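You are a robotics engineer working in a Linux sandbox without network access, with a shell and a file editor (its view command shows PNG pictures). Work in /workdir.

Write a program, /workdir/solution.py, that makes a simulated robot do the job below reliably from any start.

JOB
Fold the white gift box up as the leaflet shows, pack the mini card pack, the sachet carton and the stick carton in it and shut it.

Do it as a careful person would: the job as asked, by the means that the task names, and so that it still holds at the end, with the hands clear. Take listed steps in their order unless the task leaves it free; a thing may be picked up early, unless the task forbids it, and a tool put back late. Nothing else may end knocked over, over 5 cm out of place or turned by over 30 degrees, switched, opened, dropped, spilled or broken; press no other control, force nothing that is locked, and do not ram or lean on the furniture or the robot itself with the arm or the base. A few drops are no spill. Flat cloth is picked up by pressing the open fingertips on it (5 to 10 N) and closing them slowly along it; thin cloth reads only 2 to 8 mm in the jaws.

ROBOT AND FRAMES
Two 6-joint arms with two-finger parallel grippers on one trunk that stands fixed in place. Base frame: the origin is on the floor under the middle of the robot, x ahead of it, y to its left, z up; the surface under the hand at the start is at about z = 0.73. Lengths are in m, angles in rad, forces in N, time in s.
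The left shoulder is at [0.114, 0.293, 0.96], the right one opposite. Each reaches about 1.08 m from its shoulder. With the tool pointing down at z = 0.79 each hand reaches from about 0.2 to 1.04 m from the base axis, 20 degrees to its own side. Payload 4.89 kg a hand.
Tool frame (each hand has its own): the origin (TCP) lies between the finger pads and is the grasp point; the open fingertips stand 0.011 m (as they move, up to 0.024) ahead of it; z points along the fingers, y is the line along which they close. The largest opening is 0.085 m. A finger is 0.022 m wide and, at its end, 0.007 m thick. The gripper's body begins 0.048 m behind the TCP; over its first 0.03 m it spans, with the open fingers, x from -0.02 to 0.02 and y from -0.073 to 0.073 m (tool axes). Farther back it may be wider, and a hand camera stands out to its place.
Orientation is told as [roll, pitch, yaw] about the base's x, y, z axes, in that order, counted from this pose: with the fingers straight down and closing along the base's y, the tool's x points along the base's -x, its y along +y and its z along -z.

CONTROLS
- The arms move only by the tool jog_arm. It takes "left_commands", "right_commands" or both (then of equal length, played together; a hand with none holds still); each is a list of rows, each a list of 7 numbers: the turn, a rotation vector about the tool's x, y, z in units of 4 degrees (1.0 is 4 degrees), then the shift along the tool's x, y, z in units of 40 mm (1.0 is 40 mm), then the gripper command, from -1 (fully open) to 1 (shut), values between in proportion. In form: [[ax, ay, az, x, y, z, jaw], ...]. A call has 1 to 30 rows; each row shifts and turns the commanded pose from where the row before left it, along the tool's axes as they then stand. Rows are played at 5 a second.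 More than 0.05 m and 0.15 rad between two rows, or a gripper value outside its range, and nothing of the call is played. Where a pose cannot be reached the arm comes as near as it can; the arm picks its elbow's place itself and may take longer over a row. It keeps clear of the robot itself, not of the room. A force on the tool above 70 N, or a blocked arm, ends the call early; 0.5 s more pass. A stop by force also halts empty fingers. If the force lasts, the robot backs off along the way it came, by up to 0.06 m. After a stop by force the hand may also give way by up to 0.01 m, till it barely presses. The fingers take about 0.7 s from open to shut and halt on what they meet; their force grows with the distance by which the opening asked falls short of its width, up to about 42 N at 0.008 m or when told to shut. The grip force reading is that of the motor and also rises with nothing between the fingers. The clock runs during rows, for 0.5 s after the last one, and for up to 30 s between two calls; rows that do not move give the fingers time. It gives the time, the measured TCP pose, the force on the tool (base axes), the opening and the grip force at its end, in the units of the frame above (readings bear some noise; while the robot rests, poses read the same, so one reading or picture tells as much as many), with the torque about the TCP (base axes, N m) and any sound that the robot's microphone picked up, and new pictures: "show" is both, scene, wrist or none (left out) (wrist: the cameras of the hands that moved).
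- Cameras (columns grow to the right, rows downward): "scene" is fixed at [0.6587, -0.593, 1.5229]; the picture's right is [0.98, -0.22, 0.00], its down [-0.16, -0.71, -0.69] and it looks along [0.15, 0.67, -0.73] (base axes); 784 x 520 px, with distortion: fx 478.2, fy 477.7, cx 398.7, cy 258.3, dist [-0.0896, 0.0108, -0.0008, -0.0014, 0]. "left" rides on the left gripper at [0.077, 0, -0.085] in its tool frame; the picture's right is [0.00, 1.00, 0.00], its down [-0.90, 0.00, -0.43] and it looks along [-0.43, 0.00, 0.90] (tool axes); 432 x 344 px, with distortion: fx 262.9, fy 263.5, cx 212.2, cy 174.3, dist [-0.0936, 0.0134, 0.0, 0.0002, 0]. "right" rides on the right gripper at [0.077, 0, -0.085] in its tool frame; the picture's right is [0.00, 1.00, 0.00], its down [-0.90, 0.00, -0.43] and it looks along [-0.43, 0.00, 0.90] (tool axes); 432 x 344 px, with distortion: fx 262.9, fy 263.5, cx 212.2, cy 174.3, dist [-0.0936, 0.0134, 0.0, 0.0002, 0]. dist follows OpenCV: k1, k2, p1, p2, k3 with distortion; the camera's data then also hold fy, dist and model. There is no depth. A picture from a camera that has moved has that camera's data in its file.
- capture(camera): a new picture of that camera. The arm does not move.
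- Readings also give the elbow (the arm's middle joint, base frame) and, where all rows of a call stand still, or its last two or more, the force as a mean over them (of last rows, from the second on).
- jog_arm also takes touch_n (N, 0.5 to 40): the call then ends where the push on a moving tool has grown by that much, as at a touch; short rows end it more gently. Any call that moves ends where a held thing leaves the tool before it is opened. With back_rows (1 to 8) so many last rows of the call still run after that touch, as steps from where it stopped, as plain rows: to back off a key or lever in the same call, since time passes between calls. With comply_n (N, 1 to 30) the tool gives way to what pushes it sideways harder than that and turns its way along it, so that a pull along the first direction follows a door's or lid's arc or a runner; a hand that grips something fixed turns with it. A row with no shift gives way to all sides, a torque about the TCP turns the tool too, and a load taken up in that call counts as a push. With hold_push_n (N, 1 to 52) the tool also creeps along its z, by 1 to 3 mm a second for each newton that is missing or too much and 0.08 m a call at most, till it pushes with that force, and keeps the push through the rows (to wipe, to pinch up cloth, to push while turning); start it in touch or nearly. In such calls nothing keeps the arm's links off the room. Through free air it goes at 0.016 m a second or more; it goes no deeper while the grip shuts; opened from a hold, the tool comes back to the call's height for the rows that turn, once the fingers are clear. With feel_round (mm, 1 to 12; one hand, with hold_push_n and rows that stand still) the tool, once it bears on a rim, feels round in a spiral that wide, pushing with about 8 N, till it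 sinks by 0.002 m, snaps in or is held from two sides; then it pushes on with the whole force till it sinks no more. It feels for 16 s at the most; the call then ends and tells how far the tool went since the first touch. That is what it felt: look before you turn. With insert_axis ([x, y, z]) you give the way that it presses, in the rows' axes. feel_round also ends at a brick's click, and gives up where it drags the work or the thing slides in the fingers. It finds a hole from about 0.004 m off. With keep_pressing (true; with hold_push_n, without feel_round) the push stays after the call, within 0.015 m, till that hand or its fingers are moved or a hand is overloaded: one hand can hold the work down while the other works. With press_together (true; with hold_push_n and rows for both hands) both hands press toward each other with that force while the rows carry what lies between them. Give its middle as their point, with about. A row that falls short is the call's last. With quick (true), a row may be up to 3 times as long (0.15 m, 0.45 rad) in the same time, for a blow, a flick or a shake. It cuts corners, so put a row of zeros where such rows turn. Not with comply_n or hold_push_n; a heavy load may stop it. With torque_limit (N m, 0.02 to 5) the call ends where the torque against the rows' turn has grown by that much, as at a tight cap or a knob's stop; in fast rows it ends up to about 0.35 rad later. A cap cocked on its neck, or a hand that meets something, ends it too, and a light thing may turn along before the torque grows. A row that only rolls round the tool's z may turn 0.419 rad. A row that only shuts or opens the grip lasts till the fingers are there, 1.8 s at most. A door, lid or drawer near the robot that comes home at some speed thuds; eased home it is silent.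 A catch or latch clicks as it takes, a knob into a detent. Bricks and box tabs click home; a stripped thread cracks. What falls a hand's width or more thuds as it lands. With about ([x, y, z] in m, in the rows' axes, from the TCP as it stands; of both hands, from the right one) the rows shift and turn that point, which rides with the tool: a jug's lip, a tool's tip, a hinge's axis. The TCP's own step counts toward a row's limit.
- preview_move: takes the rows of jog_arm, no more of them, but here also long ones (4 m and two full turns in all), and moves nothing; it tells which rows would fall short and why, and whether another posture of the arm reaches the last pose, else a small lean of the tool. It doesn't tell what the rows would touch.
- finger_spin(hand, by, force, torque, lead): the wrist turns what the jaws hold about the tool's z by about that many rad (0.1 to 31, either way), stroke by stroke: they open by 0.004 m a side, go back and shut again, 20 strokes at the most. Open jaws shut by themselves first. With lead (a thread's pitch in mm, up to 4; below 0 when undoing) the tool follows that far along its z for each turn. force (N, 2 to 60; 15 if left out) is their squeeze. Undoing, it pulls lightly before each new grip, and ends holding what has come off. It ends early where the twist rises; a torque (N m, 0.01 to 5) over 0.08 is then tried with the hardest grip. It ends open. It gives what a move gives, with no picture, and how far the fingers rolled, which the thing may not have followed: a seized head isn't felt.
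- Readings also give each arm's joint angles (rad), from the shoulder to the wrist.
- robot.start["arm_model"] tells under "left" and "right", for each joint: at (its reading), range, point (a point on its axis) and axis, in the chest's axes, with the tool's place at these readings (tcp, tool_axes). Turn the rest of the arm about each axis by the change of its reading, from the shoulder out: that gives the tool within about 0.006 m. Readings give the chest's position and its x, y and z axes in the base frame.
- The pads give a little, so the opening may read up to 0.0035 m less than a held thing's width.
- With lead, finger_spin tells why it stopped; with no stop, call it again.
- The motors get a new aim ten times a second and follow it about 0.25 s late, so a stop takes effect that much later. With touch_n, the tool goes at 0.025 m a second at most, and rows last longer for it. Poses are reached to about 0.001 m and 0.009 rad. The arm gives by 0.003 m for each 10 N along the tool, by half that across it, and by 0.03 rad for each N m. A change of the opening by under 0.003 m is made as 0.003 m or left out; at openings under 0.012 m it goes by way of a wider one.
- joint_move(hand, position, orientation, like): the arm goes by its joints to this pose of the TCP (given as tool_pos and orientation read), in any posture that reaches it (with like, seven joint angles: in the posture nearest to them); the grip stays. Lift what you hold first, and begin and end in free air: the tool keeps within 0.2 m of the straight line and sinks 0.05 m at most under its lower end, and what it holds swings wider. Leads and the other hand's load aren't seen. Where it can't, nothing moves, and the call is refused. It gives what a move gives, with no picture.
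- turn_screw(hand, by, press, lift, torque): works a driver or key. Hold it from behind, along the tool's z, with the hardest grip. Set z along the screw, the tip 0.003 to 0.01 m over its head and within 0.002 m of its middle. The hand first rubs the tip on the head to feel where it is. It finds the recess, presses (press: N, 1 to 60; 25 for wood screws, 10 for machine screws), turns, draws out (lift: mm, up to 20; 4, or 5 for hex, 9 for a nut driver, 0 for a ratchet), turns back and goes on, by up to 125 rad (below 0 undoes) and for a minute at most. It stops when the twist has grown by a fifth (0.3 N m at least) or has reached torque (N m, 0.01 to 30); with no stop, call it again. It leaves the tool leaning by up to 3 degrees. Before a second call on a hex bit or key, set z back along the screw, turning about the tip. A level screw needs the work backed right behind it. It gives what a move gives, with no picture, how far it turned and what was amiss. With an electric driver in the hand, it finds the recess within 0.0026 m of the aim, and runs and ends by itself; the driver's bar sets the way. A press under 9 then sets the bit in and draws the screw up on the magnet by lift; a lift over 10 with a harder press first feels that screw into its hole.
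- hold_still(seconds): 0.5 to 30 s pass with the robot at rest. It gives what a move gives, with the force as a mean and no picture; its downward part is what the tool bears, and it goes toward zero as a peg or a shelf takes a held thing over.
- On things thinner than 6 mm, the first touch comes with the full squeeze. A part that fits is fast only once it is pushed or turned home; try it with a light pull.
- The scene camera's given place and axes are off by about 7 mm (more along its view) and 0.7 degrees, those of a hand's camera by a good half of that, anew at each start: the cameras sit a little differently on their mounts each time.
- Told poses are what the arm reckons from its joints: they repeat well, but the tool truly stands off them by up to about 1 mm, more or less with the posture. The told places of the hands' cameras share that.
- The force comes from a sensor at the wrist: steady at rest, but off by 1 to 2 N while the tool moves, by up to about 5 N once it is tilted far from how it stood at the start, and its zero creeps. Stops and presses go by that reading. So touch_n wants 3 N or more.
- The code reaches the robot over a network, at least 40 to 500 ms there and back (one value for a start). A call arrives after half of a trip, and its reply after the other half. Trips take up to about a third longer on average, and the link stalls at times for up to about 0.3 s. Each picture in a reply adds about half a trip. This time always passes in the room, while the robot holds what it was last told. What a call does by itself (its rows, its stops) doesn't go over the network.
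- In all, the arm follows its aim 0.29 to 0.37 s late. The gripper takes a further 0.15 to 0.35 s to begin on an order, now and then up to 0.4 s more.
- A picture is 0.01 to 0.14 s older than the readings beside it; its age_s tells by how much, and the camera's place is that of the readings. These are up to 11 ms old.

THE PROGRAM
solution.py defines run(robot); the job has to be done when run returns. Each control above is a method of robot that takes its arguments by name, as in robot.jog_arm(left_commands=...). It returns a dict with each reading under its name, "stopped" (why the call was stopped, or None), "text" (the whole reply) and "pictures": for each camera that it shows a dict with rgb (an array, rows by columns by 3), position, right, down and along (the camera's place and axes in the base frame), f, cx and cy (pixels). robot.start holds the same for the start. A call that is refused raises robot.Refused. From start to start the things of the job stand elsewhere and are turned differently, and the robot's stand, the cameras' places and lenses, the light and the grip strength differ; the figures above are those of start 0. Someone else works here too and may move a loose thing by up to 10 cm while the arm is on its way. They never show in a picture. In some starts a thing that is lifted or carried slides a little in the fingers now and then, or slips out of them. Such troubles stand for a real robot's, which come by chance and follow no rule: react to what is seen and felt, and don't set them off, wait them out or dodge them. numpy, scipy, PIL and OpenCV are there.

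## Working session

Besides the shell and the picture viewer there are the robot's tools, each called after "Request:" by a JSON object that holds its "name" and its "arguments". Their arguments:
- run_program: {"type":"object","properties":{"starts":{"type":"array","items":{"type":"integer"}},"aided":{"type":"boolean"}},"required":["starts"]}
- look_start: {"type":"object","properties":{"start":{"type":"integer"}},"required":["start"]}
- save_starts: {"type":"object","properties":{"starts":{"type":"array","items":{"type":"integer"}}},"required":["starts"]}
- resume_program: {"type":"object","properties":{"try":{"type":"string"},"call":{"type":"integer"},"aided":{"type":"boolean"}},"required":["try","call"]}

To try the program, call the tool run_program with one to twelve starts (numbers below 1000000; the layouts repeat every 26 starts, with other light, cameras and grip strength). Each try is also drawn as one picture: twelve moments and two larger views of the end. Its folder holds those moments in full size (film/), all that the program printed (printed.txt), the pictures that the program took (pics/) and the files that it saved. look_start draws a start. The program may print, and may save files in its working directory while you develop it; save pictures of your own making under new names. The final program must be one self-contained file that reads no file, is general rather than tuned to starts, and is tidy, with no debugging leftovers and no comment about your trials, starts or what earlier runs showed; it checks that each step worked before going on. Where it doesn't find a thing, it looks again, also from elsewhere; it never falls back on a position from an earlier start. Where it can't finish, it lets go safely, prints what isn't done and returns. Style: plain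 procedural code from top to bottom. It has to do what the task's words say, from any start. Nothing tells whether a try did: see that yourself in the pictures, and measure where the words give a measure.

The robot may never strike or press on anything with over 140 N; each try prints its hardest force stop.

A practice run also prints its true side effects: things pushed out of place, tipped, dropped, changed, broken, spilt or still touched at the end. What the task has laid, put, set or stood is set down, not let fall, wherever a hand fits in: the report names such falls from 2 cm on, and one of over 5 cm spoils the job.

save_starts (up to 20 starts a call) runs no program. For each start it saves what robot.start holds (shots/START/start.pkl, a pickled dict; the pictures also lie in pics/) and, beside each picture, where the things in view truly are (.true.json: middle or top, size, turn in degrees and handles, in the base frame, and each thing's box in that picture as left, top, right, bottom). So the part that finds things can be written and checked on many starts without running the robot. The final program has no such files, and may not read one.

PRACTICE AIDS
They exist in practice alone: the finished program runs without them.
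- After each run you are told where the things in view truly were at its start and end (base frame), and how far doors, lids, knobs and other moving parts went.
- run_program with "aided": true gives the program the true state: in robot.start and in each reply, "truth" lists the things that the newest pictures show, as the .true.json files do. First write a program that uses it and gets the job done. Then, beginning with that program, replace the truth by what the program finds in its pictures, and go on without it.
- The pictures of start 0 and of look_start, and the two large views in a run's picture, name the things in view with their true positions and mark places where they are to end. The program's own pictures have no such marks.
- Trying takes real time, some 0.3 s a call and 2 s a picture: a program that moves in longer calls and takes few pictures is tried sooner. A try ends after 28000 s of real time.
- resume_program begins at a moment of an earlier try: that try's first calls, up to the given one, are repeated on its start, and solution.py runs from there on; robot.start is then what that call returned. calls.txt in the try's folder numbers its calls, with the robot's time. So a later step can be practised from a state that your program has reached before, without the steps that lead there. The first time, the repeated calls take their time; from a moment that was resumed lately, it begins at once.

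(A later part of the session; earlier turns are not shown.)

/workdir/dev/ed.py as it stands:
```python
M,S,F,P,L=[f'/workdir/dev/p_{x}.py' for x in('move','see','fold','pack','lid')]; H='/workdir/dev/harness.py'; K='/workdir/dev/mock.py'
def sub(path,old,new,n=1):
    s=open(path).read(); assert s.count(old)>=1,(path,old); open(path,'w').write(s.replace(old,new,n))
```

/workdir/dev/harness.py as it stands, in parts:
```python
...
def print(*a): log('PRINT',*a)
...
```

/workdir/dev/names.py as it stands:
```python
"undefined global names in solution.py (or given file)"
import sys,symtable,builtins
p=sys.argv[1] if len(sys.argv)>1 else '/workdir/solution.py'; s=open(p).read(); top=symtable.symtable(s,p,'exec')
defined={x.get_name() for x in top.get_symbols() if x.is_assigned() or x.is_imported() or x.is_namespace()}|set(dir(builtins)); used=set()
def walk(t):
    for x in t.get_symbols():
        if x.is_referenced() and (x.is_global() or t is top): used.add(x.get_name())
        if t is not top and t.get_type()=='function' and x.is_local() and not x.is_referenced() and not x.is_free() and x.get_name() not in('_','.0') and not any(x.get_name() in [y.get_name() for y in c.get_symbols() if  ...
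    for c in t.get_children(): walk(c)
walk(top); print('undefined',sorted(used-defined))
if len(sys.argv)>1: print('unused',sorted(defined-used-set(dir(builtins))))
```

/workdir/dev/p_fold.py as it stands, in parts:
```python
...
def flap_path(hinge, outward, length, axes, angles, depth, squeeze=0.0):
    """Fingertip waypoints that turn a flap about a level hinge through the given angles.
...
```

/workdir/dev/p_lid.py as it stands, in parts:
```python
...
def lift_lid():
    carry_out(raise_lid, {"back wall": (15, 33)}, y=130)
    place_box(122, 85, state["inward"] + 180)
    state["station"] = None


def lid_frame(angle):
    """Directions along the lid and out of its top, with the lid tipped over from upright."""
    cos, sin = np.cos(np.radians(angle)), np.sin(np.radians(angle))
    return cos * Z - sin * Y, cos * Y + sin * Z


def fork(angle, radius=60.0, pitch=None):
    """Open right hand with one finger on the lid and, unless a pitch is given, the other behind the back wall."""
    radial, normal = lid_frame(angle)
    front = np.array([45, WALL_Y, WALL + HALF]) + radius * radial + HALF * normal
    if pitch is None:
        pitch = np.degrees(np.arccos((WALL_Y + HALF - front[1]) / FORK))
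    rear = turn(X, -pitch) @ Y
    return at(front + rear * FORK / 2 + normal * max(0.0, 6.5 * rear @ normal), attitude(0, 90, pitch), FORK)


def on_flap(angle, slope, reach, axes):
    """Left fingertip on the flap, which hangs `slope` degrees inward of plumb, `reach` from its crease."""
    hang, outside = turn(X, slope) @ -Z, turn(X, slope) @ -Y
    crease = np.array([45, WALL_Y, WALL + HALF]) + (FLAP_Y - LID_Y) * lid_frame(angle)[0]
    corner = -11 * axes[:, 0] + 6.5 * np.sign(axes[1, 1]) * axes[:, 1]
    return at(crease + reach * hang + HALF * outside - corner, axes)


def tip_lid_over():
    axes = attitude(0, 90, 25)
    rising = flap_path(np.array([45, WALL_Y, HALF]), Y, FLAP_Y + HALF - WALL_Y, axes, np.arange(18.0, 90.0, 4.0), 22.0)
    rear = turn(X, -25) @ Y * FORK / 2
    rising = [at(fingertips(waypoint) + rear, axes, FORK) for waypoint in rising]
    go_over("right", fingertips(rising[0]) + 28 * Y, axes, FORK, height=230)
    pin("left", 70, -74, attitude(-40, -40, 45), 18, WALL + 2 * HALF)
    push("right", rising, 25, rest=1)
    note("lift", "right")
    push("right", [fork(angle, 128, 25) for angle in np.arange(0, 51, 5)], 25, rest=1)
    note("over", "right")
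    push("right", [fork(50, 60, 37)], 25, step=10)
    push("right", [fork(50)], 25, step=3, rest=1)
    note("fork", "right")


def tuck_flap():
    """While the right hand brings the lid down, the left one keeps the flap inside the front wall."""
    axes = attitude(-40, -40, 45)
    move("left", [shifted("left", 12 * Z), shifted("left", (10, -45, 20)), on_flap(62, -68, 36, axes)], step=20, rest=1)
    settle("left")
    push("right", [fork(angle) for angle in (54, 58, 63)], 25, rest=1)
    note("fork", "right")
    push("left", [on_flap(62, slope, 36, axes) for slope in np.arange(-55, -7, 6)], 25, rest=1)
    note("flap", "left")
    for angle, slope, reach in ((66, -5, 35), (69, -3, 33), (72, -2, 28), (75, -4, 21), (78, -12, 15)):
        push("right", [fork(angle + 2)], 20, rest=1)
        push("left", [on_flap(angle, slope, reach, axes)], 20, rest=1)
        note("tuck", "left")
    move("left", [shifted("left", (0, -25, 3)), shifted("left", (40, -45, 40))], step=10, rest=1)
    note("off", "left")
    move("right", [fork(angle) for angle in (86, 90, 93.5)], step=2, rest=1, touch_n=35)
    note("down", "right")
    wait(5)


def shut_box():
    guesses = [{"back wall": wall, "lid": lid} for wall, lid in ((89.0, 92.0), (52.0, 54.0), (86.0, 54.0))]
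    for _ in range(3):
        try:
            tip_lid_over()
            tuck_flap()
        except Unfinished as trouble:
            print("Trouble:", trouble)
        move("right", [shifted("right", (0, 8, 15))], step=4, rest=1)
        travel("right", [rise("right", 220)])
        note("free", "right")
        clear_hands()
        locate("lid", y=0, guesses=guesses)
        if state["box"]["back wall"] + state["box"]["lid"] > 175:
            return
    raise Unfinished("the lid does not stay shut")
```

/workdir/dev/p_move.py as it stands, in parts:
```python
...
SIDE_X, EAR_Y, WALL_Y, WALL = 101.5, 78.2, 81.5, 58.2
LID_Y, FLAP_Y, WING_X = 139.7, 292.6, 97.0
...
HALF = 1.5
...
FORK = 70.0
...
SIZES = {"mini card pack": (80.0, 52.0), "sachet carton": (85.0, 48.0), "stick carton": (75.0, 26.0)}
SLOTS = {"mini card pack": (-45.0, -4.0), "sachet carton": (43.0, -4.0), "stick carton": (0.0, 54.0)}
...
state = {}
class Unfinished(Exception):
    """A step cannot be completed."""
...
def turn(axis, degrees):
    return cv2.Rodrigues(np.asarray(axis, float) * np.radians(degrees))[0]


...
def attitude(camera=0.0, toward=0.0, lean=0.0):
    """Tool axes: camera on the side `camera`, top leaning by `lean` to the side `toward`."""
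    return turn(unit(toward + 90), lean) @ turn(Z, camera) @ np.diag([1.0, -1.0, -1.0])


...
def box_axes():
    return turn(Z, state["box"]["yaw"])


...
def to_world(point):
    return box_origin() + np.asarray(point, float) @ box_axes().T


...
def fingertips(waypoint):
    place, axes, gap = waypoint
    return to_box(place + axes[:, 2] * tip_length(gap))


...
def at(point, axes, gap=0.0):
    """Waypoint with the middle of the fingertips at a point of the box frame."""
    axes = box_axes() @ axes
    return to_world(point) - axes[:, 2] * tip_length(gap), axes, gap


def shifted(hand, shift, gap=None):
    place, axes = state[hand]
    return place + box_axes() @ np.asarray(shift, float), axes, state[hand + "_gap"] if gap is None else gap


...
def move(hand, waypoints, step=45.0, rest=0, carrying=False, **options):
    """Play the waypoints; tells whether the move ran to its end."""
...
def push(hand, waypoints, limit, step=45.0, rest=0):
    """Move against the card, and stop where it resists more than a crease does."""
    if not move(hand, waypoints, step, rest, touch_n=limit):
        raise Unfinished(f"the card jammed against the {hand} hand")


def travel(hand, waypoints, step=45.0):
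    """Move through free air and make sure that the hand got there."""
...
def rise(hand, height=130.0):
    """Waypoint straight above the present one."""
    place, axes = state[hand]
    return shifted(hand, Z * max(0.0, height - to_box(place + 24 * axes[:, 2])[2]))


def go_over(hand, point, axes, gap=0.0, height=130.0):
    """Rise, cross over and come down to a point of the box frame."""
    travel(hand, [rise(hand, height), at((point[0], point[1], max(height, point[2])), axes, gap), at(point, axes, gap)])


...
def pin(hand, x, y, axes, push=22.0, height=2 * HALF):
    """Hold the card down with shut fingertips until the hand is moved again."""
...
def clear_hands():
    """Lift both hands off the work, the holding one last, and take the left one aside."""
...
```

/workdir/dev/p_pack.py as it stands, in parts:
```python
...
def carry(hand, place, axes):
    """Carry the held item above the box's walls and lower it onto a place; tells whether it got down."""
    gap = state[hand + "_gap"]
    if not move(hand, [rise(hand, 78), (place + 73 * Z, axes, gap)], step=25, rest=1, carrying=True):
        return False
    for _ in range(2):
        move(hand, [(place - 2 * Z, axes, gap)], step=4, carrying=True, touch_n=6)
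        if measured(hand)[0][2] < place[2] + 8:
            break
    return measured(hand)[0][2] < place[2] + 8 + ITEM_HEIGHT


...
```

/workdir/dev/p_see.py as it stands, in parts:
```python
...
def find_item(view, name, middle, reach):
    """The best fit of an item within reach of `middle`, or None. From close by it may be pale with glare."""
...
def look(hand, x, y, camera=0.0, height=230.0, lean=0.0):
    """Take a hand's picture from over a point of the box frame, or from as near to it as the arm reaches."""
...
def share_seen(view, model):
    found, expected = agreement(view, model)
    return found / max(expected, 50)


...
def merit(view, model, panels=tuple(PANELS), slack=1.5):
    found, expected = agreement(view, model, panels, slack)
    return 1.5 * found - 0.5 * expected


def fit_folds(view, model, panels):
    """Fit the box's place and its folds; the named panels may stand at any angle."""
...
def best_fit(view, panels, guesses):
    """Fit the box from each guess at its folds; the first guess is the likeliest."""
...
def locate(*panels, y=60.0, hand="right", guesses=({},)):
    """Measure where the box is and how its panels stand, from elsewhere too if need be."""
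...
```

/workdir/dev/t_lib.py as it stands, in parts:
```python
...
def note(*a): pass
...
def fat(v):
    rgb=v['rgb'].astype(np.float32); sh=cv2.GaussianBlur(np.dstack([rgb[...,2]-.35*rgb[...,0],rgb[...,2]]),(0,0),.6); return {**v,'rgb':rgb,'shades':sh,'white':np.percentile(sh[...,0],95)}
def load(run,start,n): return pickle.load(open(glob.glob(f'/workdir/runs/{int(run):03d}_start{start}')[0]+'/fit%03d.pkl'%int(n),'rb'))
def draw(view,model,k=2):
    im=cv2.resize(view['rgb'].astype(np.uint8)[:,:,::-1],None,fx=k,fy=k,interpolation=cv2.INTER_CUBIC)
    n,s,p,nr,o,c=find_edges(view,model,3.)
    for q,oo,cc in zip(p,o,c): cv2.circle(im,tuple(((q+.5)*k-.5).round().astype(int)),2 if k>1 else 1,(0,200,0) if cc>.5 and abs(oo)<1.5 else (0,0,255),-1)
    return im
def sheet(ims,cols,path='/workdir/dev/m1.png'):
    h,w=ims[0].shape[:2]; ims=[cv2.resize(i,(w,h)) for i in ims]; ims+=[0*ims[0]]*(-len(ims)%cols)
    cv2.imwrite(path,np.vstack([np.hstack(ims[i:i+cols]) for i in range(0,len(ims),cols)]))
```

View /workdir/runs/064_start30/film.png

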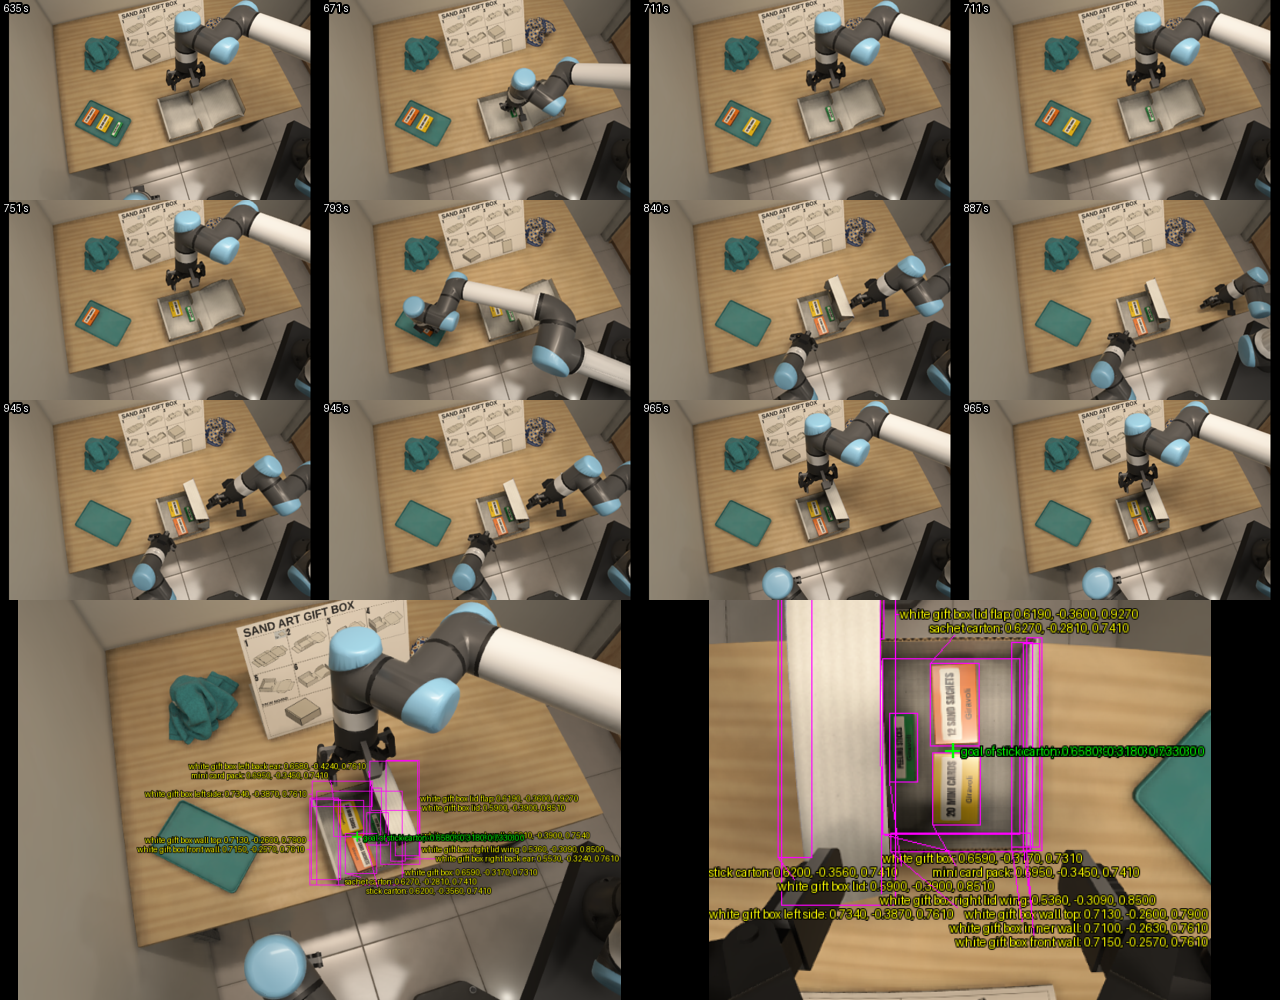

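```bash
cd /workdir; cat dev/t_lib.py; cat > /tmp/t1.py <<'E'
exec(open('/workdir/dev/t_lib.py').read())
import glob,pickle
for f in ['064_start30/fit001','064_start30/fit002','064_start30/fit003','063_start30/fit028','063_start30/fit030','063_start30/fit033']+[sorted(glob.glob(f'/workdir/runs/051_start{s}/fit*.pkl'))[-1][14:-4] for s in (36,43,46,49,53,66,51)]:
    a=pickle.load(open(f'/workdir/runs/{f}.pkl','rb'))
    if a[0]!='fit': print(f,a[0]); continue
    v=full(a[1]) if 'full' in globals() else None
    print(f,a[2])
E
python /tmp/t1.py
```

```text
import pickle,json,glob,time,sys
for p in('move','see','fold','pack','lid'): exec(open(f'/workdir/dev/p_{p}.py').read())
np.set_printoptions(precision=1,suppress=True,linewidth=200)
def note(*a): pass
H=open('/workdir/dev/harness.py').read(); exec(H[H.index('def mine('):H.index('def peek')]); exec(H[H.index('def versus('):H.index('def keep')])
def fat(v):
    rgb=v['rgb'].astype(np.float32); sh=cv2.GaussianBlur(np.dstack([rgb[...,2]-.35*rgb[...,0],rgb[...,2]]),(0,0),.6); return {**v,'rgb':rgb,'shades':sh,'white':np.percentile(sh[...,0],95)}
def load(run,start,n): return pickle.load(open(glob.glob(f'/workdir/runs/{int(run):03d}_start{start}')[0]+'/fit%03d.pkl'%int(n),'rb'))
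def draw(view,model,k=2):
    im=cv2.resize(view['rgb'].astype(np.uint8)[:,:,::-1],None,fx=k,fy=k,interpolation=cv2.INTER_CUBIC)
    n,s,p,nr,o,c=find_edges(view,model,3.)
    for q,oo,cc in zip(p,o,c): cv2.circle(im,tuple(((q+.5)*k-.5).round().astype(int)),2 if k>1 else 1,(0,200,0) if cc>.5 and abs(oo)<1.5 else (0,0,255),-1)
    return im
def sheet(ims,cols,path='/workdir/dev/m1.png'):
    h,w=ims[0].shape[:2]; ims=[cv2.resize(i,(w,h)) for i in ims]; ims+=[0*ims[0]]*(-len(ims)%cols)
    cv2.imwrite(path,np.vstack([np.hstack(ims[i:i+cols]) for i in range(0,len(ims),cols)]))
064_start30/fit001 ('lid',)
064_start30/fit002 ('lid',)
064_start30/fit003 ('lid',)
063_start30/fit028 ('back wall', 'lid')
063_start30/fit030 ('back wall', 'lid')
063_start30/fit033 ('back wall', 'lid')
051_start36/fit041 ('back wall', 'lid')
051_start43/fit062 ('back wall', 'lid')
051_start46/fit038 ('back wall', 'lid')
051_start49/fit038 ('back wall', 'lid')
051_start53/fit038 ('back wall', 'lid')
051_start66/fit040 ('back wall', 'lid')
051_start51/fit041 ('back wall', 'lid')
```

```bash
cd /workdir; cat > /tmp/t1.py <<'E'
exec(open('/workdir/dev/t_lib.py').read())
ims=[]
for r,s,n in [(64,30,1),(64,30,2),(64,30,3),(63,30,28),(63,30,30),(63,30,33),(51,36,41),(51,43,62),(51,46,38),(51,49,38),(51,53,38),(51,66,40),(51,51,41)]:
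    _,v,p,b,m=load(r,s,n); v=fat(v); state['box']=b
    T=v['T']; o=f"{r}:{s}:{n} true {T.get('back wall',{}).get('now')} {T.get('lid',{}).get('now')} | "
    ms=[]
    for g in ((89,92),(52,53),(24,0)):
        mm=fit_folds(v,{**b,'back wall':g[0],'lid':g[1]},[]); ms.append(mm)
        o+=' [%.0f %.0f m%.0f s%.2f]'%(mm['back wall'],mm['lid'],merit(v,mm),share_seen(v,mm))
    print(o)
    if len(ims)<6: ims+=[draw(v,ms[0],1),draw(v,ms[1],1)] if n in (1,2,28) else []
sheet(ims,2)
E
python /tmp/t1.py
```

```text
64:30:1 true 50.1 51.1 |  [94 86 m101 s0.81] [52 53 m46 s0.61] [24 0 m56 s0.64]
64:30:2 true 51.1 51.8 |  [88 91 m57 s0.61] [51 54 m43 s0.58] [24 0 m25 s0.46]
64:30:3 true 51.2 51.9 |  [89 91 m58 s0.62] [52 50 m101 s0.92] [24 0 m34 s0.51]
63:30:28 true 87.9 92.5 |  [92 87 m151 s0.97] [52 53 m69 s0.71] [24 0 m61 s0.64]
63:30:30 true 88.0 94.5 |  [89 92 m80 s0.67] [52 53 m-19 s0.23] [24 0 m-33 s0.18]
63:30:33 true 88.0 94.5 |  [93 88 m143 s0.93] [52 53 m63 s0.68] [22 0 m54 s0.60]
51:36:41 true 87.9 92.6 |  [92 87 m144 s0.97] [51 52 m65 s0.66] [24 0 m59 s0.63]
51:43:62 true 87.7 90.7 |  [92 86 m151 s0.98] [50 52 m64 s0.67] [24 0 m63 s0.66]
51:46:38 true 87.9 92.5 |  [88 91 m138 s0.98] [53 54 m54 s0.67] [24 0 m44 s0.58]
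51:49:38 true 87.9 93.1 |  [93 87 m149 s0.97] [52 53 m68 s0.71] [24 0 m57 s0.62]
51:53:38 true 87.9 93.4 |  [88 92 m135 s0.96] [52 53 m44 s0.61] [24 0 m43 s0.57]
51:66:40 true 87.9 93.1 |  [88 92 m138 s0.98] [52 53 m44 s0.60] [24 0 m47 s0.62]
51:51:41 true 49.5 65.1 |  [85 94 m5 s0.35] [51 54 m-22 s0.23] [24 0 m-19 s0.24]
```

View /workdir/dev/m1.png

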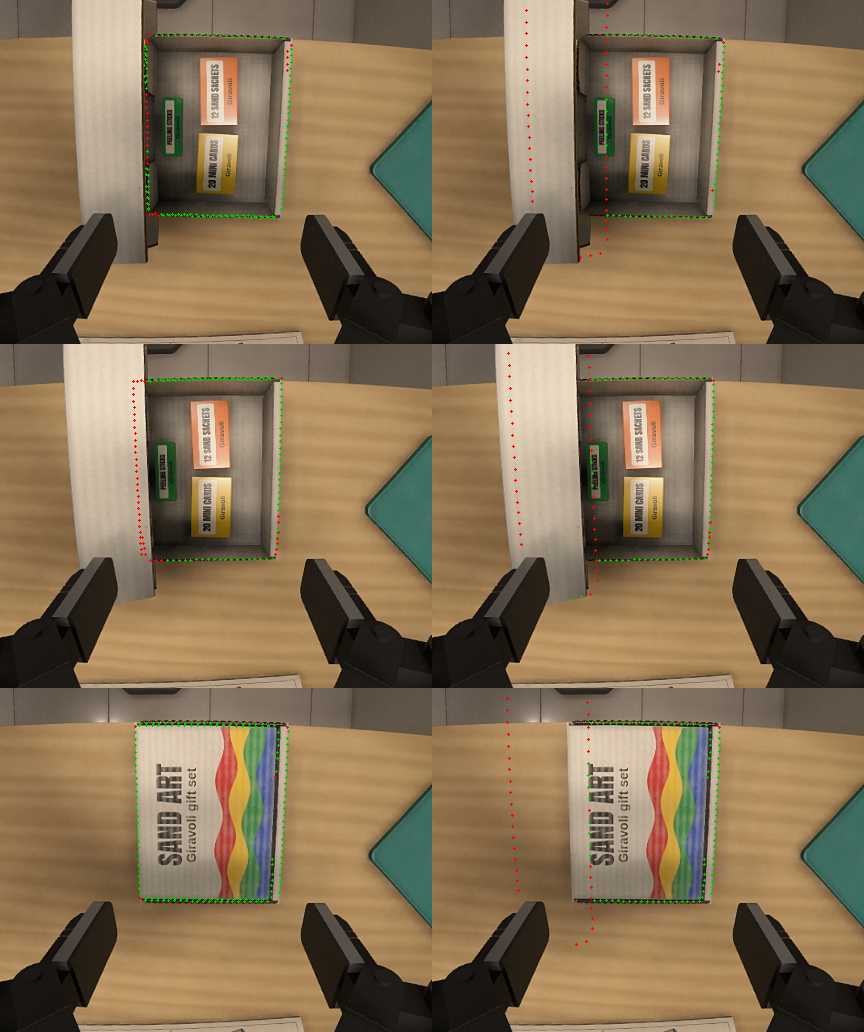

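```bash
cd /workdir; python - <<'E'
exec(open('dev/ed.py').read())
s=open(L).read()
a=s.index('def fork('); b=s.index('def on_flap(')
s=s[:a]+'''def fork(angle, radius=60.0, pitch=None, gap=FORK):
    """Open right hand with one finger on the lid and, unless a pitch is given, the other behind the back wall."""
    radial, normal = lid_frame(angle)
    front = np.array([45, WALL_Y, WALL + HALF]) + radius * radial + HALF * normal
    if pitch is None:
        pitch = np.degrees(np.arccos((WALL_Y + HALF - front[1]) / gap))
    rear = turn(X, -pitch) @ Y
    return at(front + rear * gap / 2 + normal * max(0.0, 6.5 * rear @ normal), attitude(0, 90, pitch), gap)


'''+s[b:]
a=s.index('def tip_lid_over('); b=s.index('def tuck_flap(')
s=s[:a]+'''def raise_back_wall(path):
    """With the front wall held down, push the lid up from behind along a path."""
    _, axes, gap = path[0]
    go_over("right", fingertips(path[0]) + 28 * Y, box_axes().T @ axes, gap, height=230)
    pin("left", 70, -74, attitude(-40, -40, 45), 18, WALL + 2 * HALF)
    push("right", path, 25, rest=1)
    note("lift", "right")


def tip_lid_over():
    axes = attitude(0, 90, 25)
    rising = flap_path(np.array([45, WALL_Y, HALF]), Y, FLAP_Y + HALF - WALL_Y, axes, np.arange(18.0, 90.0, 4.0), 22.0)
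    raise_back_wall([at(fingertips(waypoint) + turn(X, -25) @ Y * FORK / 2, axes, FORK) for waypoint in rising])
    state["box"].update({"back wall": 52.0, "lid": 53.0})
    push("right", [fork(angle, 128, 25) for angle in np.arange(0, 51, 5)], 25, rest=1)
    note("over", "right")
    push("right", [fork(50, 60, 37)], 25, step=10)
    push("right", [fork(50)], 25, step=3, rest=1)
    note("fork", "right")


def regain_lid():
    """A lid that has sprung back bends too easily to be pushed at its end: straddle its crease, then spread."""
    place, axes, gap = fork(50, 20, gap=FORK / 3)
    raise_back_wall([(place + WALL * box_axes() @ (turn(X, -lean) @ Z - Z), axes, gap) for lean in range(56, -1, -4)])
    push("right", [fork(50, radius, gap=FORK * radius / 60) for radius in range(25, 61, 5)], 25, step=2, rest=1)
    note("fork", "right")


'''+s[b:]
a=s.index('def shut_box():')
s=s[:a]+'''def is_shut():
    """Whether the lid lies level on the box and hides what is in it."""
    view = look("right", -45, 0, 0, 250, 15)
    model = best_fit(view, [], [{"back wall": 89.0, "lid": 92.0}])
    note("fit", None, (view, ("back wall", "lid"), model))
    items = [find_item(view, name, to_world((*SLOTS[name], 0)), 130) for name in SIZES]
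    showing = any(item and item[2] < 3 for item in items)
    return not showing and model["back wall"] + model["lid"] > 175 and share_seen(view, model) > 0.7


def shut_box():
    for _ in range(3):
        try:
            if state["box"]["back wall"] < 40:
                tip_lid_over()
            else:
                regain_lid()
            tuck_flap()
        except Unfinished as trouble:
            print("Trouble:", trouble)
        move("right", [shifted("right", (0, 8, 15))], step=4, rest=1)
        travel("right", [rise("right", 220)])
        note("free", "right")
        clear_hands()
        if is_shut():
            return
        locate(y=-70)
    raise Unfinished("the lid does not stay shut")
'''
open(L,'w').write(s)
E
cat > /tmp/t1.py <<'E'
exec(open('/workdir/dev/t_lib.py').read())
for r,s,n in [(64,30,1),(64,30,2),(64,30,3),(63,30,28),(63,30,30),(63,30,33),(51,36,41),(51,43,62),(51,46,38),(51,49,38),(51,53,38),(51,66,40),(51,51,41)]:
    _,v,p,b,m=load(r,s,n); v=fat(v)
    st=pickle.load(open(f'/workdir/runs/051_start{s}/lift_lid.pkl','rb'))[1]; state.update(st); state['box']=b
    items=[find_item(v, name, to_world((*SLOTS[name], 0)), 130) for name in SIZES]
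    mm=best_fit(v,[],[{"back wall": 89.0, "lid": 92.0}])
    print(r,s,n,[i and round(i[2],1) for i in items],'%.0f %.2f'%(mm['back wall']+mm['lid'],share_seen(v,mm)))
E
python /tmp/t1.py; dev/mk shut_box 63 pack s=30 v=1; python dev/names.py
```

```text
64 30 1 [np.float64(2.4), np.float64(2.7), np.float64(0.4)] 180 0.81
64 30 2 [np.float64(2.5), np.float64(21.6), np.float64(0.4)] 180 0.61
64 30 3 [np.float64(3.1), np.float64(19.5), np.float64(0.3)] 180 0.62
63 30 28 [np.float64(28.9), np.float64(20.6), np.float64(24.8)] 179 0.97
63 30 30 [np.float64(16.1), np.float64(32.5), np.float64(7.6)] 181 0.67
63 30 33 [np.float64(23.9), np.float64(14.7), np.float64(21.5)] 182 0.93
51 36 41 [np.float64(24.5), np.float64(27.2), np.float64(39.9)] 179 0.97
51 43 62 [np.float64(23.6), np.float64(28.2), np.float64(41.4)] 178 0.98
51 46 38 [np.float64(20.2), np.float64(18.9), np.float64(22.3)] 179 0.98
51 49 38 [np.float64(20.2), np.float64(26.6), np.float64(39.4)] 180 0.97
51 53 38 [np.float64(28.4), np.float64(20.4), np.float64(23.5)] 180 0.96
51 66 40 [np.float64(19.6), np.float64(28.1), np.float64(39.7)] 180 0.98
51 51 41 [np.float64(7.1), np.float64(17.8), None] 180 0.35
resume 063_start30 ['290', '814.2', 's', 'hold_still']
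undefined []
```

```bash
cd /workdir; sed -i 's/item and item\[2\] < 3 for/item and item[2] < 4 for/' dev/p_lid.py; dev/mk shut_box 63 pack s=30 v=1
```

```text
resume 063_start30 ['290', '814.2', 's', 'hold_still']
```

Request:
{"name": "resume_program", "arguments": {"try": "063_start30", "call": 290, "aided": true}}

```text
start 30: the program ran to its end; ended at 980 s after 85 calls; force stops 0; side effects: none; picture: runs/065_start30/film.png
truly, at the start (base frame, m): white gift box middle [0.686, -0.357, 0.731], turned 148.0 degrees; mini card pack middle [0.95, -0.117, 0.742], turned -86.0 degrees; white gift box inside top [0.685, -0.358, 0.733], turned 148.0 degrees; sachet carton middle [1.03, -0.112, 0.742], turned -87.0 degrees; stick carton middle [0.883, -0.121, 0.742], turned -85.0 degrees; white gift box lid middle [0.572, -0.541, 0.731], turned to 0.0 degrees (shut 90.0, open 0.0); white gift box back wall middle [0.627, -0.451, 0.731], turned to -0.0 degrees (shut 90.0, open 0.0); white gift box left lid wing middle [0.672, -0.607, 0.731], turned to 0.0 degrees (shut 90.0, open 0.0); white gift box right front ear middle [0.631, -0.197, 0.731], turned to -0.0 degrees (shut 90.0, open 0.0); white gift box left back ear middle [0.74, -0.517, 0.731], turned to 0.0 degrees (shut 90.0, open 0.0); white gift box right lid wing middle [0.468, -0.481, 0.731], turned to 0.0 degrees (shut 90.0, open 0.0); white gift box lid flap middle [0.519, -0.627, 0.731], turned to 0.0 degrees (shut 90.0, open 0.0); white gift box right back ear middle [0.518, -0.38, 0.731], turned to 0.0 degrees (shut 90.0, open 0.0); white gift box inner wall middle [0.778, -0.208, 0.731], turned to -0.0 degrees (shut 90.0, open 0.0); white gift box left side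 middle [0.797, -0.426, 0.731], turned to 0.0 degrees (shut 90.0, open 0.0); white gift box wall top middle [0.761, -0.235, 0.731], turned to -0.0 degrees (shut 90.0, open 0.0)
truly, at the end (base frame, m): white gift box middle [0.686, -0.294, 0.731], turned 129.0 degrees; mini card pack middle [0.717, -0.327, 0.741], turned 127.0 degrees; white gift box inside top [0.685, -0.295, 0.733], turned 129.0 degrees; sachet carton middle [0.659, -0.255, 0.741], turned 131.0 degrees; stick carton middle [0.641, -0.328, 0.741], turned 129.0 degrees; white gift box lid flap middle [0.637, -0.333, 0.933], turned to 59.8 degrees (shut 90.0, open 0.0); white gift box wall top middle [0.747, -0.244, 0.79], turned to 88.9 degrees (shut 90.0, open 0.0); white gift box left lid wing middle [0.684, -0.418, 0.85], turned to 94.7 degrees (shut 90.0, open 0.0); white gift box inner wall middle [0.744, -0.247, 0.761], turned to 90.4 degrees (shut 90.0, open 0.0); white gift box front wall middle [0.75, -0.242, 0.761], turned to 89.5 degrees (shut 90.0, open 0.0); white gift box lid middle [0.607, -0.358, 0.851], turned to 51.6 degrees (shut 90.0, open 0.0); white gift box right lid wing middle [0.564, -0.269, 0.85], turned to 92.2 degrees (shut 90.0, open 0.0); white gift box right front ear middle [0.702, -0.188, 0.761], turned to 89.6 degrees (shut 90.0, open 0.0); white gift box left side middle [0.75, -0.373, 0.761], turned to 89.4 degrees (shut 90.0, open 0.0); white gift box right side middle [0.622, -0.214, 0.761], turned to 89.2 degrees (shut 90.0, open 0.0); white gift box left back ear middle [0.67, -0.4, 0.761], turned to 88.5 degrees (shut 90.0, open 0.0)
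truly, parts that move: white gift box lid turns from 90 (shut) to 0 (open) degrees: 0 at the start, -0.6 to 85.9 on the way, 51.6 at the end; white gift box back wall turns from 90 (shut) to 0 (open) degrees: -0 at the start, -0 to 90.4 on the way, 50.6 at the end; white gift box left lid wing turns from 90 (shut) to 0 (open) degrees: 0 at the start, 0 to 96.3 on the way, 94.7 at the end; white gift box right front ear turns from 90 (shut) to 0 (open) degrees: -0 at the start, -0 to 89.8 on the way, 89.6 at the end; white gift box left back ear turns from 90 (shut) to 0 (open) degrees: 0 at the start, 0 to 89.4 on the way, 88.5 at the end; white gift box right lid wing turns from 90 (shut) to 0 (open) degrees: 0 at the start, 0 to 95 on the way, 92.2 at the end; white gift box lid flap turns from 90 (shut) to 0 (open) degrees: 0 at the start, 0 to 89.8 on the way, 59.8 at the end; white gift box right back ear turns from 90 (shut) to 0 (open) degrees: 0 at the start, 0 to 90.8 on the way, 89 at the end
```

```bash
cd /workdir; dev/tail shut_box 90
```

```text
== shut_box t814 06:42:16 cpu0
pin l t828 [70 -74 68] e [0 0 0] F [3 3 23] w0.0 
lift r t840 [45 135 176] e [0.6 0.7 -0] F [0 1 -0] w70.0 l:8 fl:76 nw:95 fwg:96 bw:78
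over r t847 [46 18 129] e [1 1.1 -0.2] F [-0 1 1] w70.0 l:48 nw:95 fl:76 bw:90 fwg:96
fork r t853 [46 61 74] e [1.5 1.2 0.3] F [-1 1 3] w70.4 bw:90 l:47 nw:95 fl:76 fwg:96
down r t858 [46 53 53] e [0.7 0.7 0.4] F [-0 -0 3] w70.8 bw:90 l:78 nw:95 fl:73 fwg:96
down r t861 [46 53 45] e [0.7 1 4] F [1 0 12] w71.9 bw:90 l:85 nw:95 fwg:96 fl:42
free r t870 [45 61 226] e [0 0 0] F [0 0 0] w70.0 fl:60 nw:95 l:51 fwg:96 bw:50
 fit1 t878 moved [-3.5 -5.3] -0.4 sh0.87 err [-1.8 0.8] 0.2 bw:95/50 l:86/51 fl:74/60
 item2 mini r [-46 -8] r2.4 err [-0.7 -1.6] -1 z741
 item2 sach r [48 -10] r3.3 err [-1.5 0.3] -0 z741
 item2 stic r [2 50] r0.4 err [-0.6 -0.3] 0 z741
 fit3 t880 moved [-0.8 -5.1] -0.4 sh0.77 err [0.8 0.9] 0.2 fl:74/60
pin l t891 [70 -75 68] e [0 0 0] F [2 2 23] w0.0 
lift r t896 [45 77 66] e [0.1 1 1.1] F [-0 1 -0] w23.5 bw:86 l:56 nw:95 fl:60 fwg:96
fork r t900 [45 61 74] e [-0.2 1.5 1.1] F [0 2 0] w70.4 bw:85 l:57 nw:95 fl:60 fwg:96
fork r t904 [44 57 69] e [-1 1.2 2.4] F [-1 2 5] w70.8 bw:81 l:56 fl:60 nw:94 fwg:96
flap l t907 [47 -74 89] e [0.1 -1.2 0.4] F [1 -3 -1] w0.0 bw:79 l:54 fl:90 nw:94
tuck l t911 [48 -73 80] e [0.9 0.1 0.6] F [-1 0 1] w0.0 bw:80 l:55 nw:93 fl:75
tuck l t914 [47 -75 74] e [0.1 -0.1 0.5] F [-1 0 1] w0.0 bw:81 l:56 nw:93 fl:75
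tuck l t917 [47 -76 71] e [-0.1 -0.1 0.1] F [-0 -0 0] w0.0 bw:82 nw:92 l:57 fl:75
tuck l t919 [47 -80 71] e [0.3 -0.4 0] F [-0 -0 0] w0.0 bw:83 nw:92 l:58 fl:69
tuck l t922 [47 -82 70] e [-0 0.2 0.4] F [0 0 1] w0.0 bw:83 nw:92 l:60 fl:64
off l t926 [86 -128 109] e [-0.5 -0.6 0] F [-1 0 0] w0.0 bw:85 l:66 nw:92 fl:60
down r t929 [43 53 45] e [-1.5 0.4 3.9] F [1 -1 7] w71.3 bw:87 l:84 nw:92 fl:60
free r t938 [45 61 227] e [0 0 0] F [0 0 0] w70.0 fl:60 l:52 nw:92 fwg:95 bw:51
 fit4 t946 moved [0.7 1.8] -6.1 sh0.43 err [-2 39.4] 0.0 bw:88/51 l:91/52 fl:74/60
 item5 mini r [-48 -35] r2.8 err [0.3 -1] 0 z741
 item5 sach r [49 -45] r3.1 err [-2.5 3] 1 z741
 item stic r none 6
 fit7 t948 moved [-0.7 -13] -6.0 sh0.58 err [-1.8 24.5] 0.1 fw:82/90 fl:74/60
pin l t960 [63 -67 43] e [0 0 0] F [0 -0 -0] w0.0 
PRINT Trouble: the card could not be held down
free r t964 [51 154 221] e [0 0 0] F [0 0 0] w23.5 nw:92 fl:60 l:52 bw:51
 fit8 t972 moved [3.3 5.4] -0.3 sh0.43 err [-2.6 33.7] -0.1 fw:82/90 bw:88/51 l:91/52 fl:74/60
 item9 mini r [-46 -30] r4.4 err [3.2 -5.9] -0 z741
 item9 sach r [57 -31] r2.4 err [-3.3 2.3] -0 z741
 item9 stic r [8 19] r5.5 err [7.2 6.3] 6 z741
 fit10 t974 moved [4.4 -5.3] -0.4 sh0.55 err [-1.5 23] -0.3 fw:81/90 fl:74/60
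 fit11 t978 moved [3.9 -0.5] -0.4 sh0.63 err [-2 27.7] -0.3 fw:77/90 fl:74/60 fbe:82/88
FAIL Unfinished('the lid does not stay shut') ['shut_box:1388']
left [248.1 -217.1 150.1] e [-0.4 0 -0.2] F [-0.2 0 -0.2] q [23 38 0 74 112 90 -28]
right [-13.3 -109.8 250.4] e [0 0 0] F [0 0 0] q [3 42 0 51 78 91 -6]
time: 978.1
fl:60 fwg:95 l:52 nw:92
```

```bash
cd /workdir; python - <<'E'
exec(open('dev/ed.py').read())
sub(L,'''    place, axes, gap = fork(50, 20, gap=FORK / 3)
    raise_back_wall([(place + WALL * box_axes() @ (turn(X, -lean) @ Z - Z), axes, gap) for lean in range(56, -1, -4)])
    push("right", [fork(50, radius, gap=FORK * radius / 60) for radius in range(25, 61, 5)], 25, step=2, rest=1)
''','''    def spread(radius, lean):
        place, axes, gap = fork(45, radius, gap=FORK * radius / 60)
        return place + WALL * box_axes() @ (turn(X, -lean) @ Z - Z), axes, gap

    raise_back_wall([spread(20, lean) for lean in range(56, -5, -4)])
    push("right", [spread(radius, -4) for radius in range(25, 61, 5)] + [fork(50)], 25, step=2, rest=1)
''')
E
dev/mk shut_box 63 pack s=30 v=1
```

```text
resume 063_start30 ['290', '814.2', 's', 'hold_still']
```

Request:
{"name": "resume_program", "arguments": {"try": "063_start30", "call": 290, "aided": true}}

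```text
start 30: the program ran to its end; ended at 985 s after 87 calls; force stops 0; side effects: none; picture: runs/066_start30/film.png
truly, at the start (base frame, m): white gift box middle [0.686, -0.357, 0.731], turned 148.0 degrees; mini card pack middle [0.95, -0.117, 0.742], turned -86.0 degrees; white gift box inside top [0.685, -0.358, 0.733], turned 148.0 degrees; sachet carton middle [1.03, -0.112, 0.742], turned -87.0 degrees; stick carton middle [0.883, -0.121, 0.742], turned -85.0 degrees; white gift box lid middle [0.572, -0.541, 0.731], turned to 0.0 degrees (shut 90.0, open 0.0); white gift box back wall middle [0.627, -0.451, 0.731], turned to -0.0 degrees (shut 90.0, open 0.0); white gift box left lid wing middle [0.672, -0.607, 0.731], turned to 0.0 degrees (shut 90.0, open 0.0); white gift box right front ear middle [0.631, -0.197, 0.731], turned to -0.0 degrees (shut 90.0, open 0.0); white gift box left back ear middle [0.74, -0.517, 0.731], turned to 0.0 degrees (shut 90.0, open 0.0); white gift box right lid wing middle [0.468, -0.481, 0.731], turned to 0.0 degrees (shut 90.0, open 0.0); white gift box lid flap middle [0.519, -0.627, 0.731], turned to 0.0 degrees (shut 90.0, open 0.0); white gift box right back ear middle [0.518, -0.38, 0.731], turned to 0.0 degrees (shut 90.0, open 0.0); white gift box inner wall middle [0.778, -0.208, 0.731], turned to -0.0 degrees (shut 90.0, open 0.0); white gift box left side middle [0.797, -0.426, 0.731], turned to 0.0 degrees (shut 90.0, open 0.0); white gift box wall top middle [0.761, -0.235, 0.731], turned to -0.0 degrees (shut 90.0, open 0.0)
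truly, at the end (base frame, m): white gift box middle [0.759, -0.243, 0.731], turned 130.0 degrees; mini card pack middle [0.79, -0.275, 0.741], turned 129.0 degrees; white gift box inside top [0.758, -0.244, 0.733], turned 130.0 degrees; sachet carton middle [0.729, -0.205, 0.741], turned 132.0 degrees; stick carton middle [0.715, -0.278, 0.741], turned 131.0 degrees; white gift box right side middle [0.693, -0.166, 0.761], turned to 89.5 degrees (shut 90.0, open 0.0); white gift box left back ear middle [0.746, -0.35, 0.761], turned to 88.1 degrees (shut 90.0, open 0.0); white gift box right back ear middle [0.652, -0.239, 0.761], turned to 88.6 degrees (shut 90.0, open 0.0); white gift box wall top middle [0.819, -0.192, 0.79], turned to 87.9 degrees (shut 90.0, open 0.0); white gift box left side middle [0.825, -0.321, 0.761], turned to 89.3 degrees (shut 90.0, open 0.0); white gift box back wall middle [0.675, -0.315, 0.732], turned to 0.3 degrees (shut 90.0, open 0.0); white gift box left lid wing middle [0.66, -0.453, 0.773], turned to 94.4 degrees (shut 90.0, open 0.0); white gift box lid middle [0.596, -0.382, 0.751], turned to 14.0 degrees (shut 90.0, open 0.0); white gift box right lid wing middle [0.536, -0.307, 0.773], turned to 92.9 degrees (shut 90.0, open 0.0); white gift box inner wall middle [0.816, -0.195, 0.761], turned to 91.4 degrees (shut 90.0, open 0.0); white gift box front wall middle [0.822, -0.19, 0.761], turned to 89.5 degrees (shut 90.0, open 0.0)
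truly, parts that move: white gift box lid turns from 90 (shut) to 0 (open) degrees: 0 at the start, -0.6 to 91.4 on the way, 14 at the end; white gift box back wall turns from 90 (shut) to 0 (open) degrees: -0 at the start, -0 to 90.4 on the way, 0.3 at the end; white gift box left lid wing turns from 90 (shut) to 0 (open) degrees: 0 at the start, 0 to 96.3 on the way, 94.4 at the end; white gift box right front ear turns from 90 (shut) to 0 (open) degrees: -0 at the start, -0 to 89.6 on the way, 89.6 at the end; white gift box left back ear turns from 90 (shut) to 0 (open) degrees: 0 at the start, 0 to 90 on the way, 88.1 at the end; white gift box right lid wing turns from 90 (shut) to 0 (open) degrees: 0 at the start, 0 to 95 on the way, 92.9 at the end; white gift box lid flap turns from 90 (shut) to 0 (open) degrees: 0 at the start, -40 to 99.4 on the way, 0.2 at the end; white gift box right back ear turns from 90 (shut) to 0 (open) degrees: 0 at the start, 0 to 90.8 on the way, 88.6 at the end
```

```bash
cd /workdir; dev/tail shut_box 90 | tail -n +9
```

```text
 fit1 t878 moved [-3.9 -4.8] -0.7 sh0.82 err [-2.5 -1.3] -0.2 bw:94/50 l:86/51 fl:74/59
 item2 mini r [-47 -6] r2.9 err [-0.8 -0.8] -1 z741
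 item2 sach r [47 -8] r3.4 err [-1.6 0.2] -1 z741
 item2 stic r [2 52] r0.4 err [-0.9 -0.2] 0 z741
 fit3 t880 moved [-1.2 -3.4] -0.7 sh0.79 err [0.2 0.2] -0.2 fl:74/59
pin l t891 [69 -75 68] e [0 0 0] F [1 2 23] w0.0 
lift r t896 [46 73 66] e [0.1 1.3 0.7] F [0 3 0] w23.5 bw:90 nw:95 l:55 fl:59 fwg:96
fork r t901 [46 61 74] e [0.5 0.8 0.5] F [-1 2 -0] w70.4 l:54 bw:86 nw:95 fl:59 fwg:96
fork r t905 [44 58 70] e [-0.8 1.7 3.4] F [-0 5 6] w71.5 bw:83 l:58 fl:59 nw:94 fwg:96
flap l t908 [47 -74 87] e [0.1 -1 -2.4] F [0 -4 -2] w0.0 bw:82 l:56 fl:91 nw:94
tuck l t912 [47 -74 77] e [0.2 -1.4 -2.1] F [1 -4 -3] w0.0 bw:82 l:58 fl:96 nw:94
tuck l t914 [47 -75 71] e [0.2 -0.7 -2.6] F [0 -4 -4] w0.0 bw:83 l:59 fl:99 nw:94
tuck l t917 [48 -78 68] e [0.7 -1.2 -3.5] F [1 -4 -4] w0.0 bw:83 l:61 fl:99 nw:94
tuck l t920 [47 -80 67] e [0.6 -0.6 -4] F [1 -4 -6] w0.0 bw:84 l:62 fl:98 nw:94
tuck l t923 [48 -84 65] e [1.2 -1.3 -4.4] F [1 -5 -7] w0.0 bw:84 l:63 fl:94 nw:94
off l t926 [86 -127 109] e [-0.5 0.1 -0.7] F [-1 -0 -1] w0.0 bw:86 l:70 nw:93 fl:22
down r t928 [44 52 46] e [-1.5 -0.1 4.8] F [-1 -3 4] w72.4 bw:88 l:91 nw:93 fl:-12
free r t938 [45 62 227] e [0 0 0] F [0 0 0] w70.4 nw:93 l:77 bw:86 fwg:94
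 fit4 t946 moved [-1.3 9.5] -1.6 sh0.59 err [-2.7 30.2] 0.2 fw:84/90 bw:92/50 l:89/54 fl:74/1 fbe:83/88
 item5 mini r [-50 -22] r4.6 err [2.2 -4.5] -1 z741
 item5 sach r [55 -26] r4.9 err [-5 4.5] 2 z741
 item5 stic r [4 35] r0.4 err [-0.4 -0.1] -0 z741
 fit6 t948 moved [0.9 -7] -1.7 sh0.58 err [-0 13.9] 0.1 fl:74/1
pin l t959 [64 -70 50] e [0 0 0] F [-3 -2 6] w0.0 
PRINT Trouble: the card could not be held down
free r t963 [49 157 220] e [0 0 0] F [0 0 0] w24.0 nw:93 l:14
 fit7 t972 moved [3.6 126.2] -3.0 sh0.32 err [0.7 249.1] -0.4 bw:89/0 l:92/14 fl:74/0
 item8 mini r [-54 -121] r1.2 err [-1.8 -0.4] -1 z741
 item8 sach r [39 -126] r1.7 err [-0.9 0.3] -1 z741
 item8 stic r [-5 -66] r0.4 err [-0.6 0.3] 0 z741
 fit9 t974 moved [-5.5 -11.7] -3.2 sh0.29 err [-1.7 110.9] -0.7 bw:53/0 l:54/14
 fit10 t978 moved [-5 -10.9] -3.2 sh0.32 err [-1.1 111.7] -0.6 bw:53/0
 fit11 t983 moved [-4.3 -11.8] -3.5 sh0.26 err [-1.1 110.8] -1.0 bw:53/0 l:54/14
FAIL Unfinished('the box was not found again') ['shut_box:1390', 'locate:772']
left [250.7 -219.7 150.5] e [-0.3 0.1 0] F [-0.2 0.1 0.1] q [24 36 0 79 114 90 -27]
right [-19.9 -40.2 250.7] e [0 0 0] F [0 0 0] q [-8 23 0 85 105 75 79]
time: 983.0
ns:90 fwg:94 l:14 nw:93
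```

```bash
cd /workdir; python - <<'E'
exec(open('dev/ed.py').read())
sub(L,"np.arccos((WALL_Y + HALF - front[1]) / gap)","np.arccos((WALL_Y - HALF - front[1]) / gap)")
sub(L,'''    def spread(radius, lean):
        place, axes, gap = fork(45, radius, gap=FORK * radius / 60)
        return place + WALL * box_axes() @ (turn(X, -lean) @ Z - Z), axes, gap

    raise_back_wall([spread(20, lean) for lean in range(56, -5, -4)])
    push("right", [spread(radius, -4) for radius in range(25, 61, 5)] + [fork(50)], 25, step=2, rest=1)
''','''    locate("flap", y=-70, guesses=[dict(zip("xy", to_world(-pushed * Y))) for pushed in (0, 20, 40)])
    place, axes, gap = fork(50, 20, gap=FORK / 3)
    raise_back_wall([(place + WALL * box_axes() @ (turn(X, -lean) @ Z - Z), axes, gap) for lean in range(56, -5, -4)])
    push("right", [fork(50, radius, gap=FORK * radius / 60) for radius in range(25, 61, 5)], 25, step=2, rest=1)
''')
sub(L,'''    for _ in range(3):
        try:
            if state''','''    for _ in range(2):
        try:
            if state''')
sub(L,'''        locate(y=-70)
''','')
sub(L,'''def tip_lid_over():
''','''def tip_lid_over():
    locate(y=20)
''')
E
dev/mk shut_box 63 pack s=30 v=1
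```

```text
resume 063_start30 ['290', '814.2', 's', 'hold_still']
```

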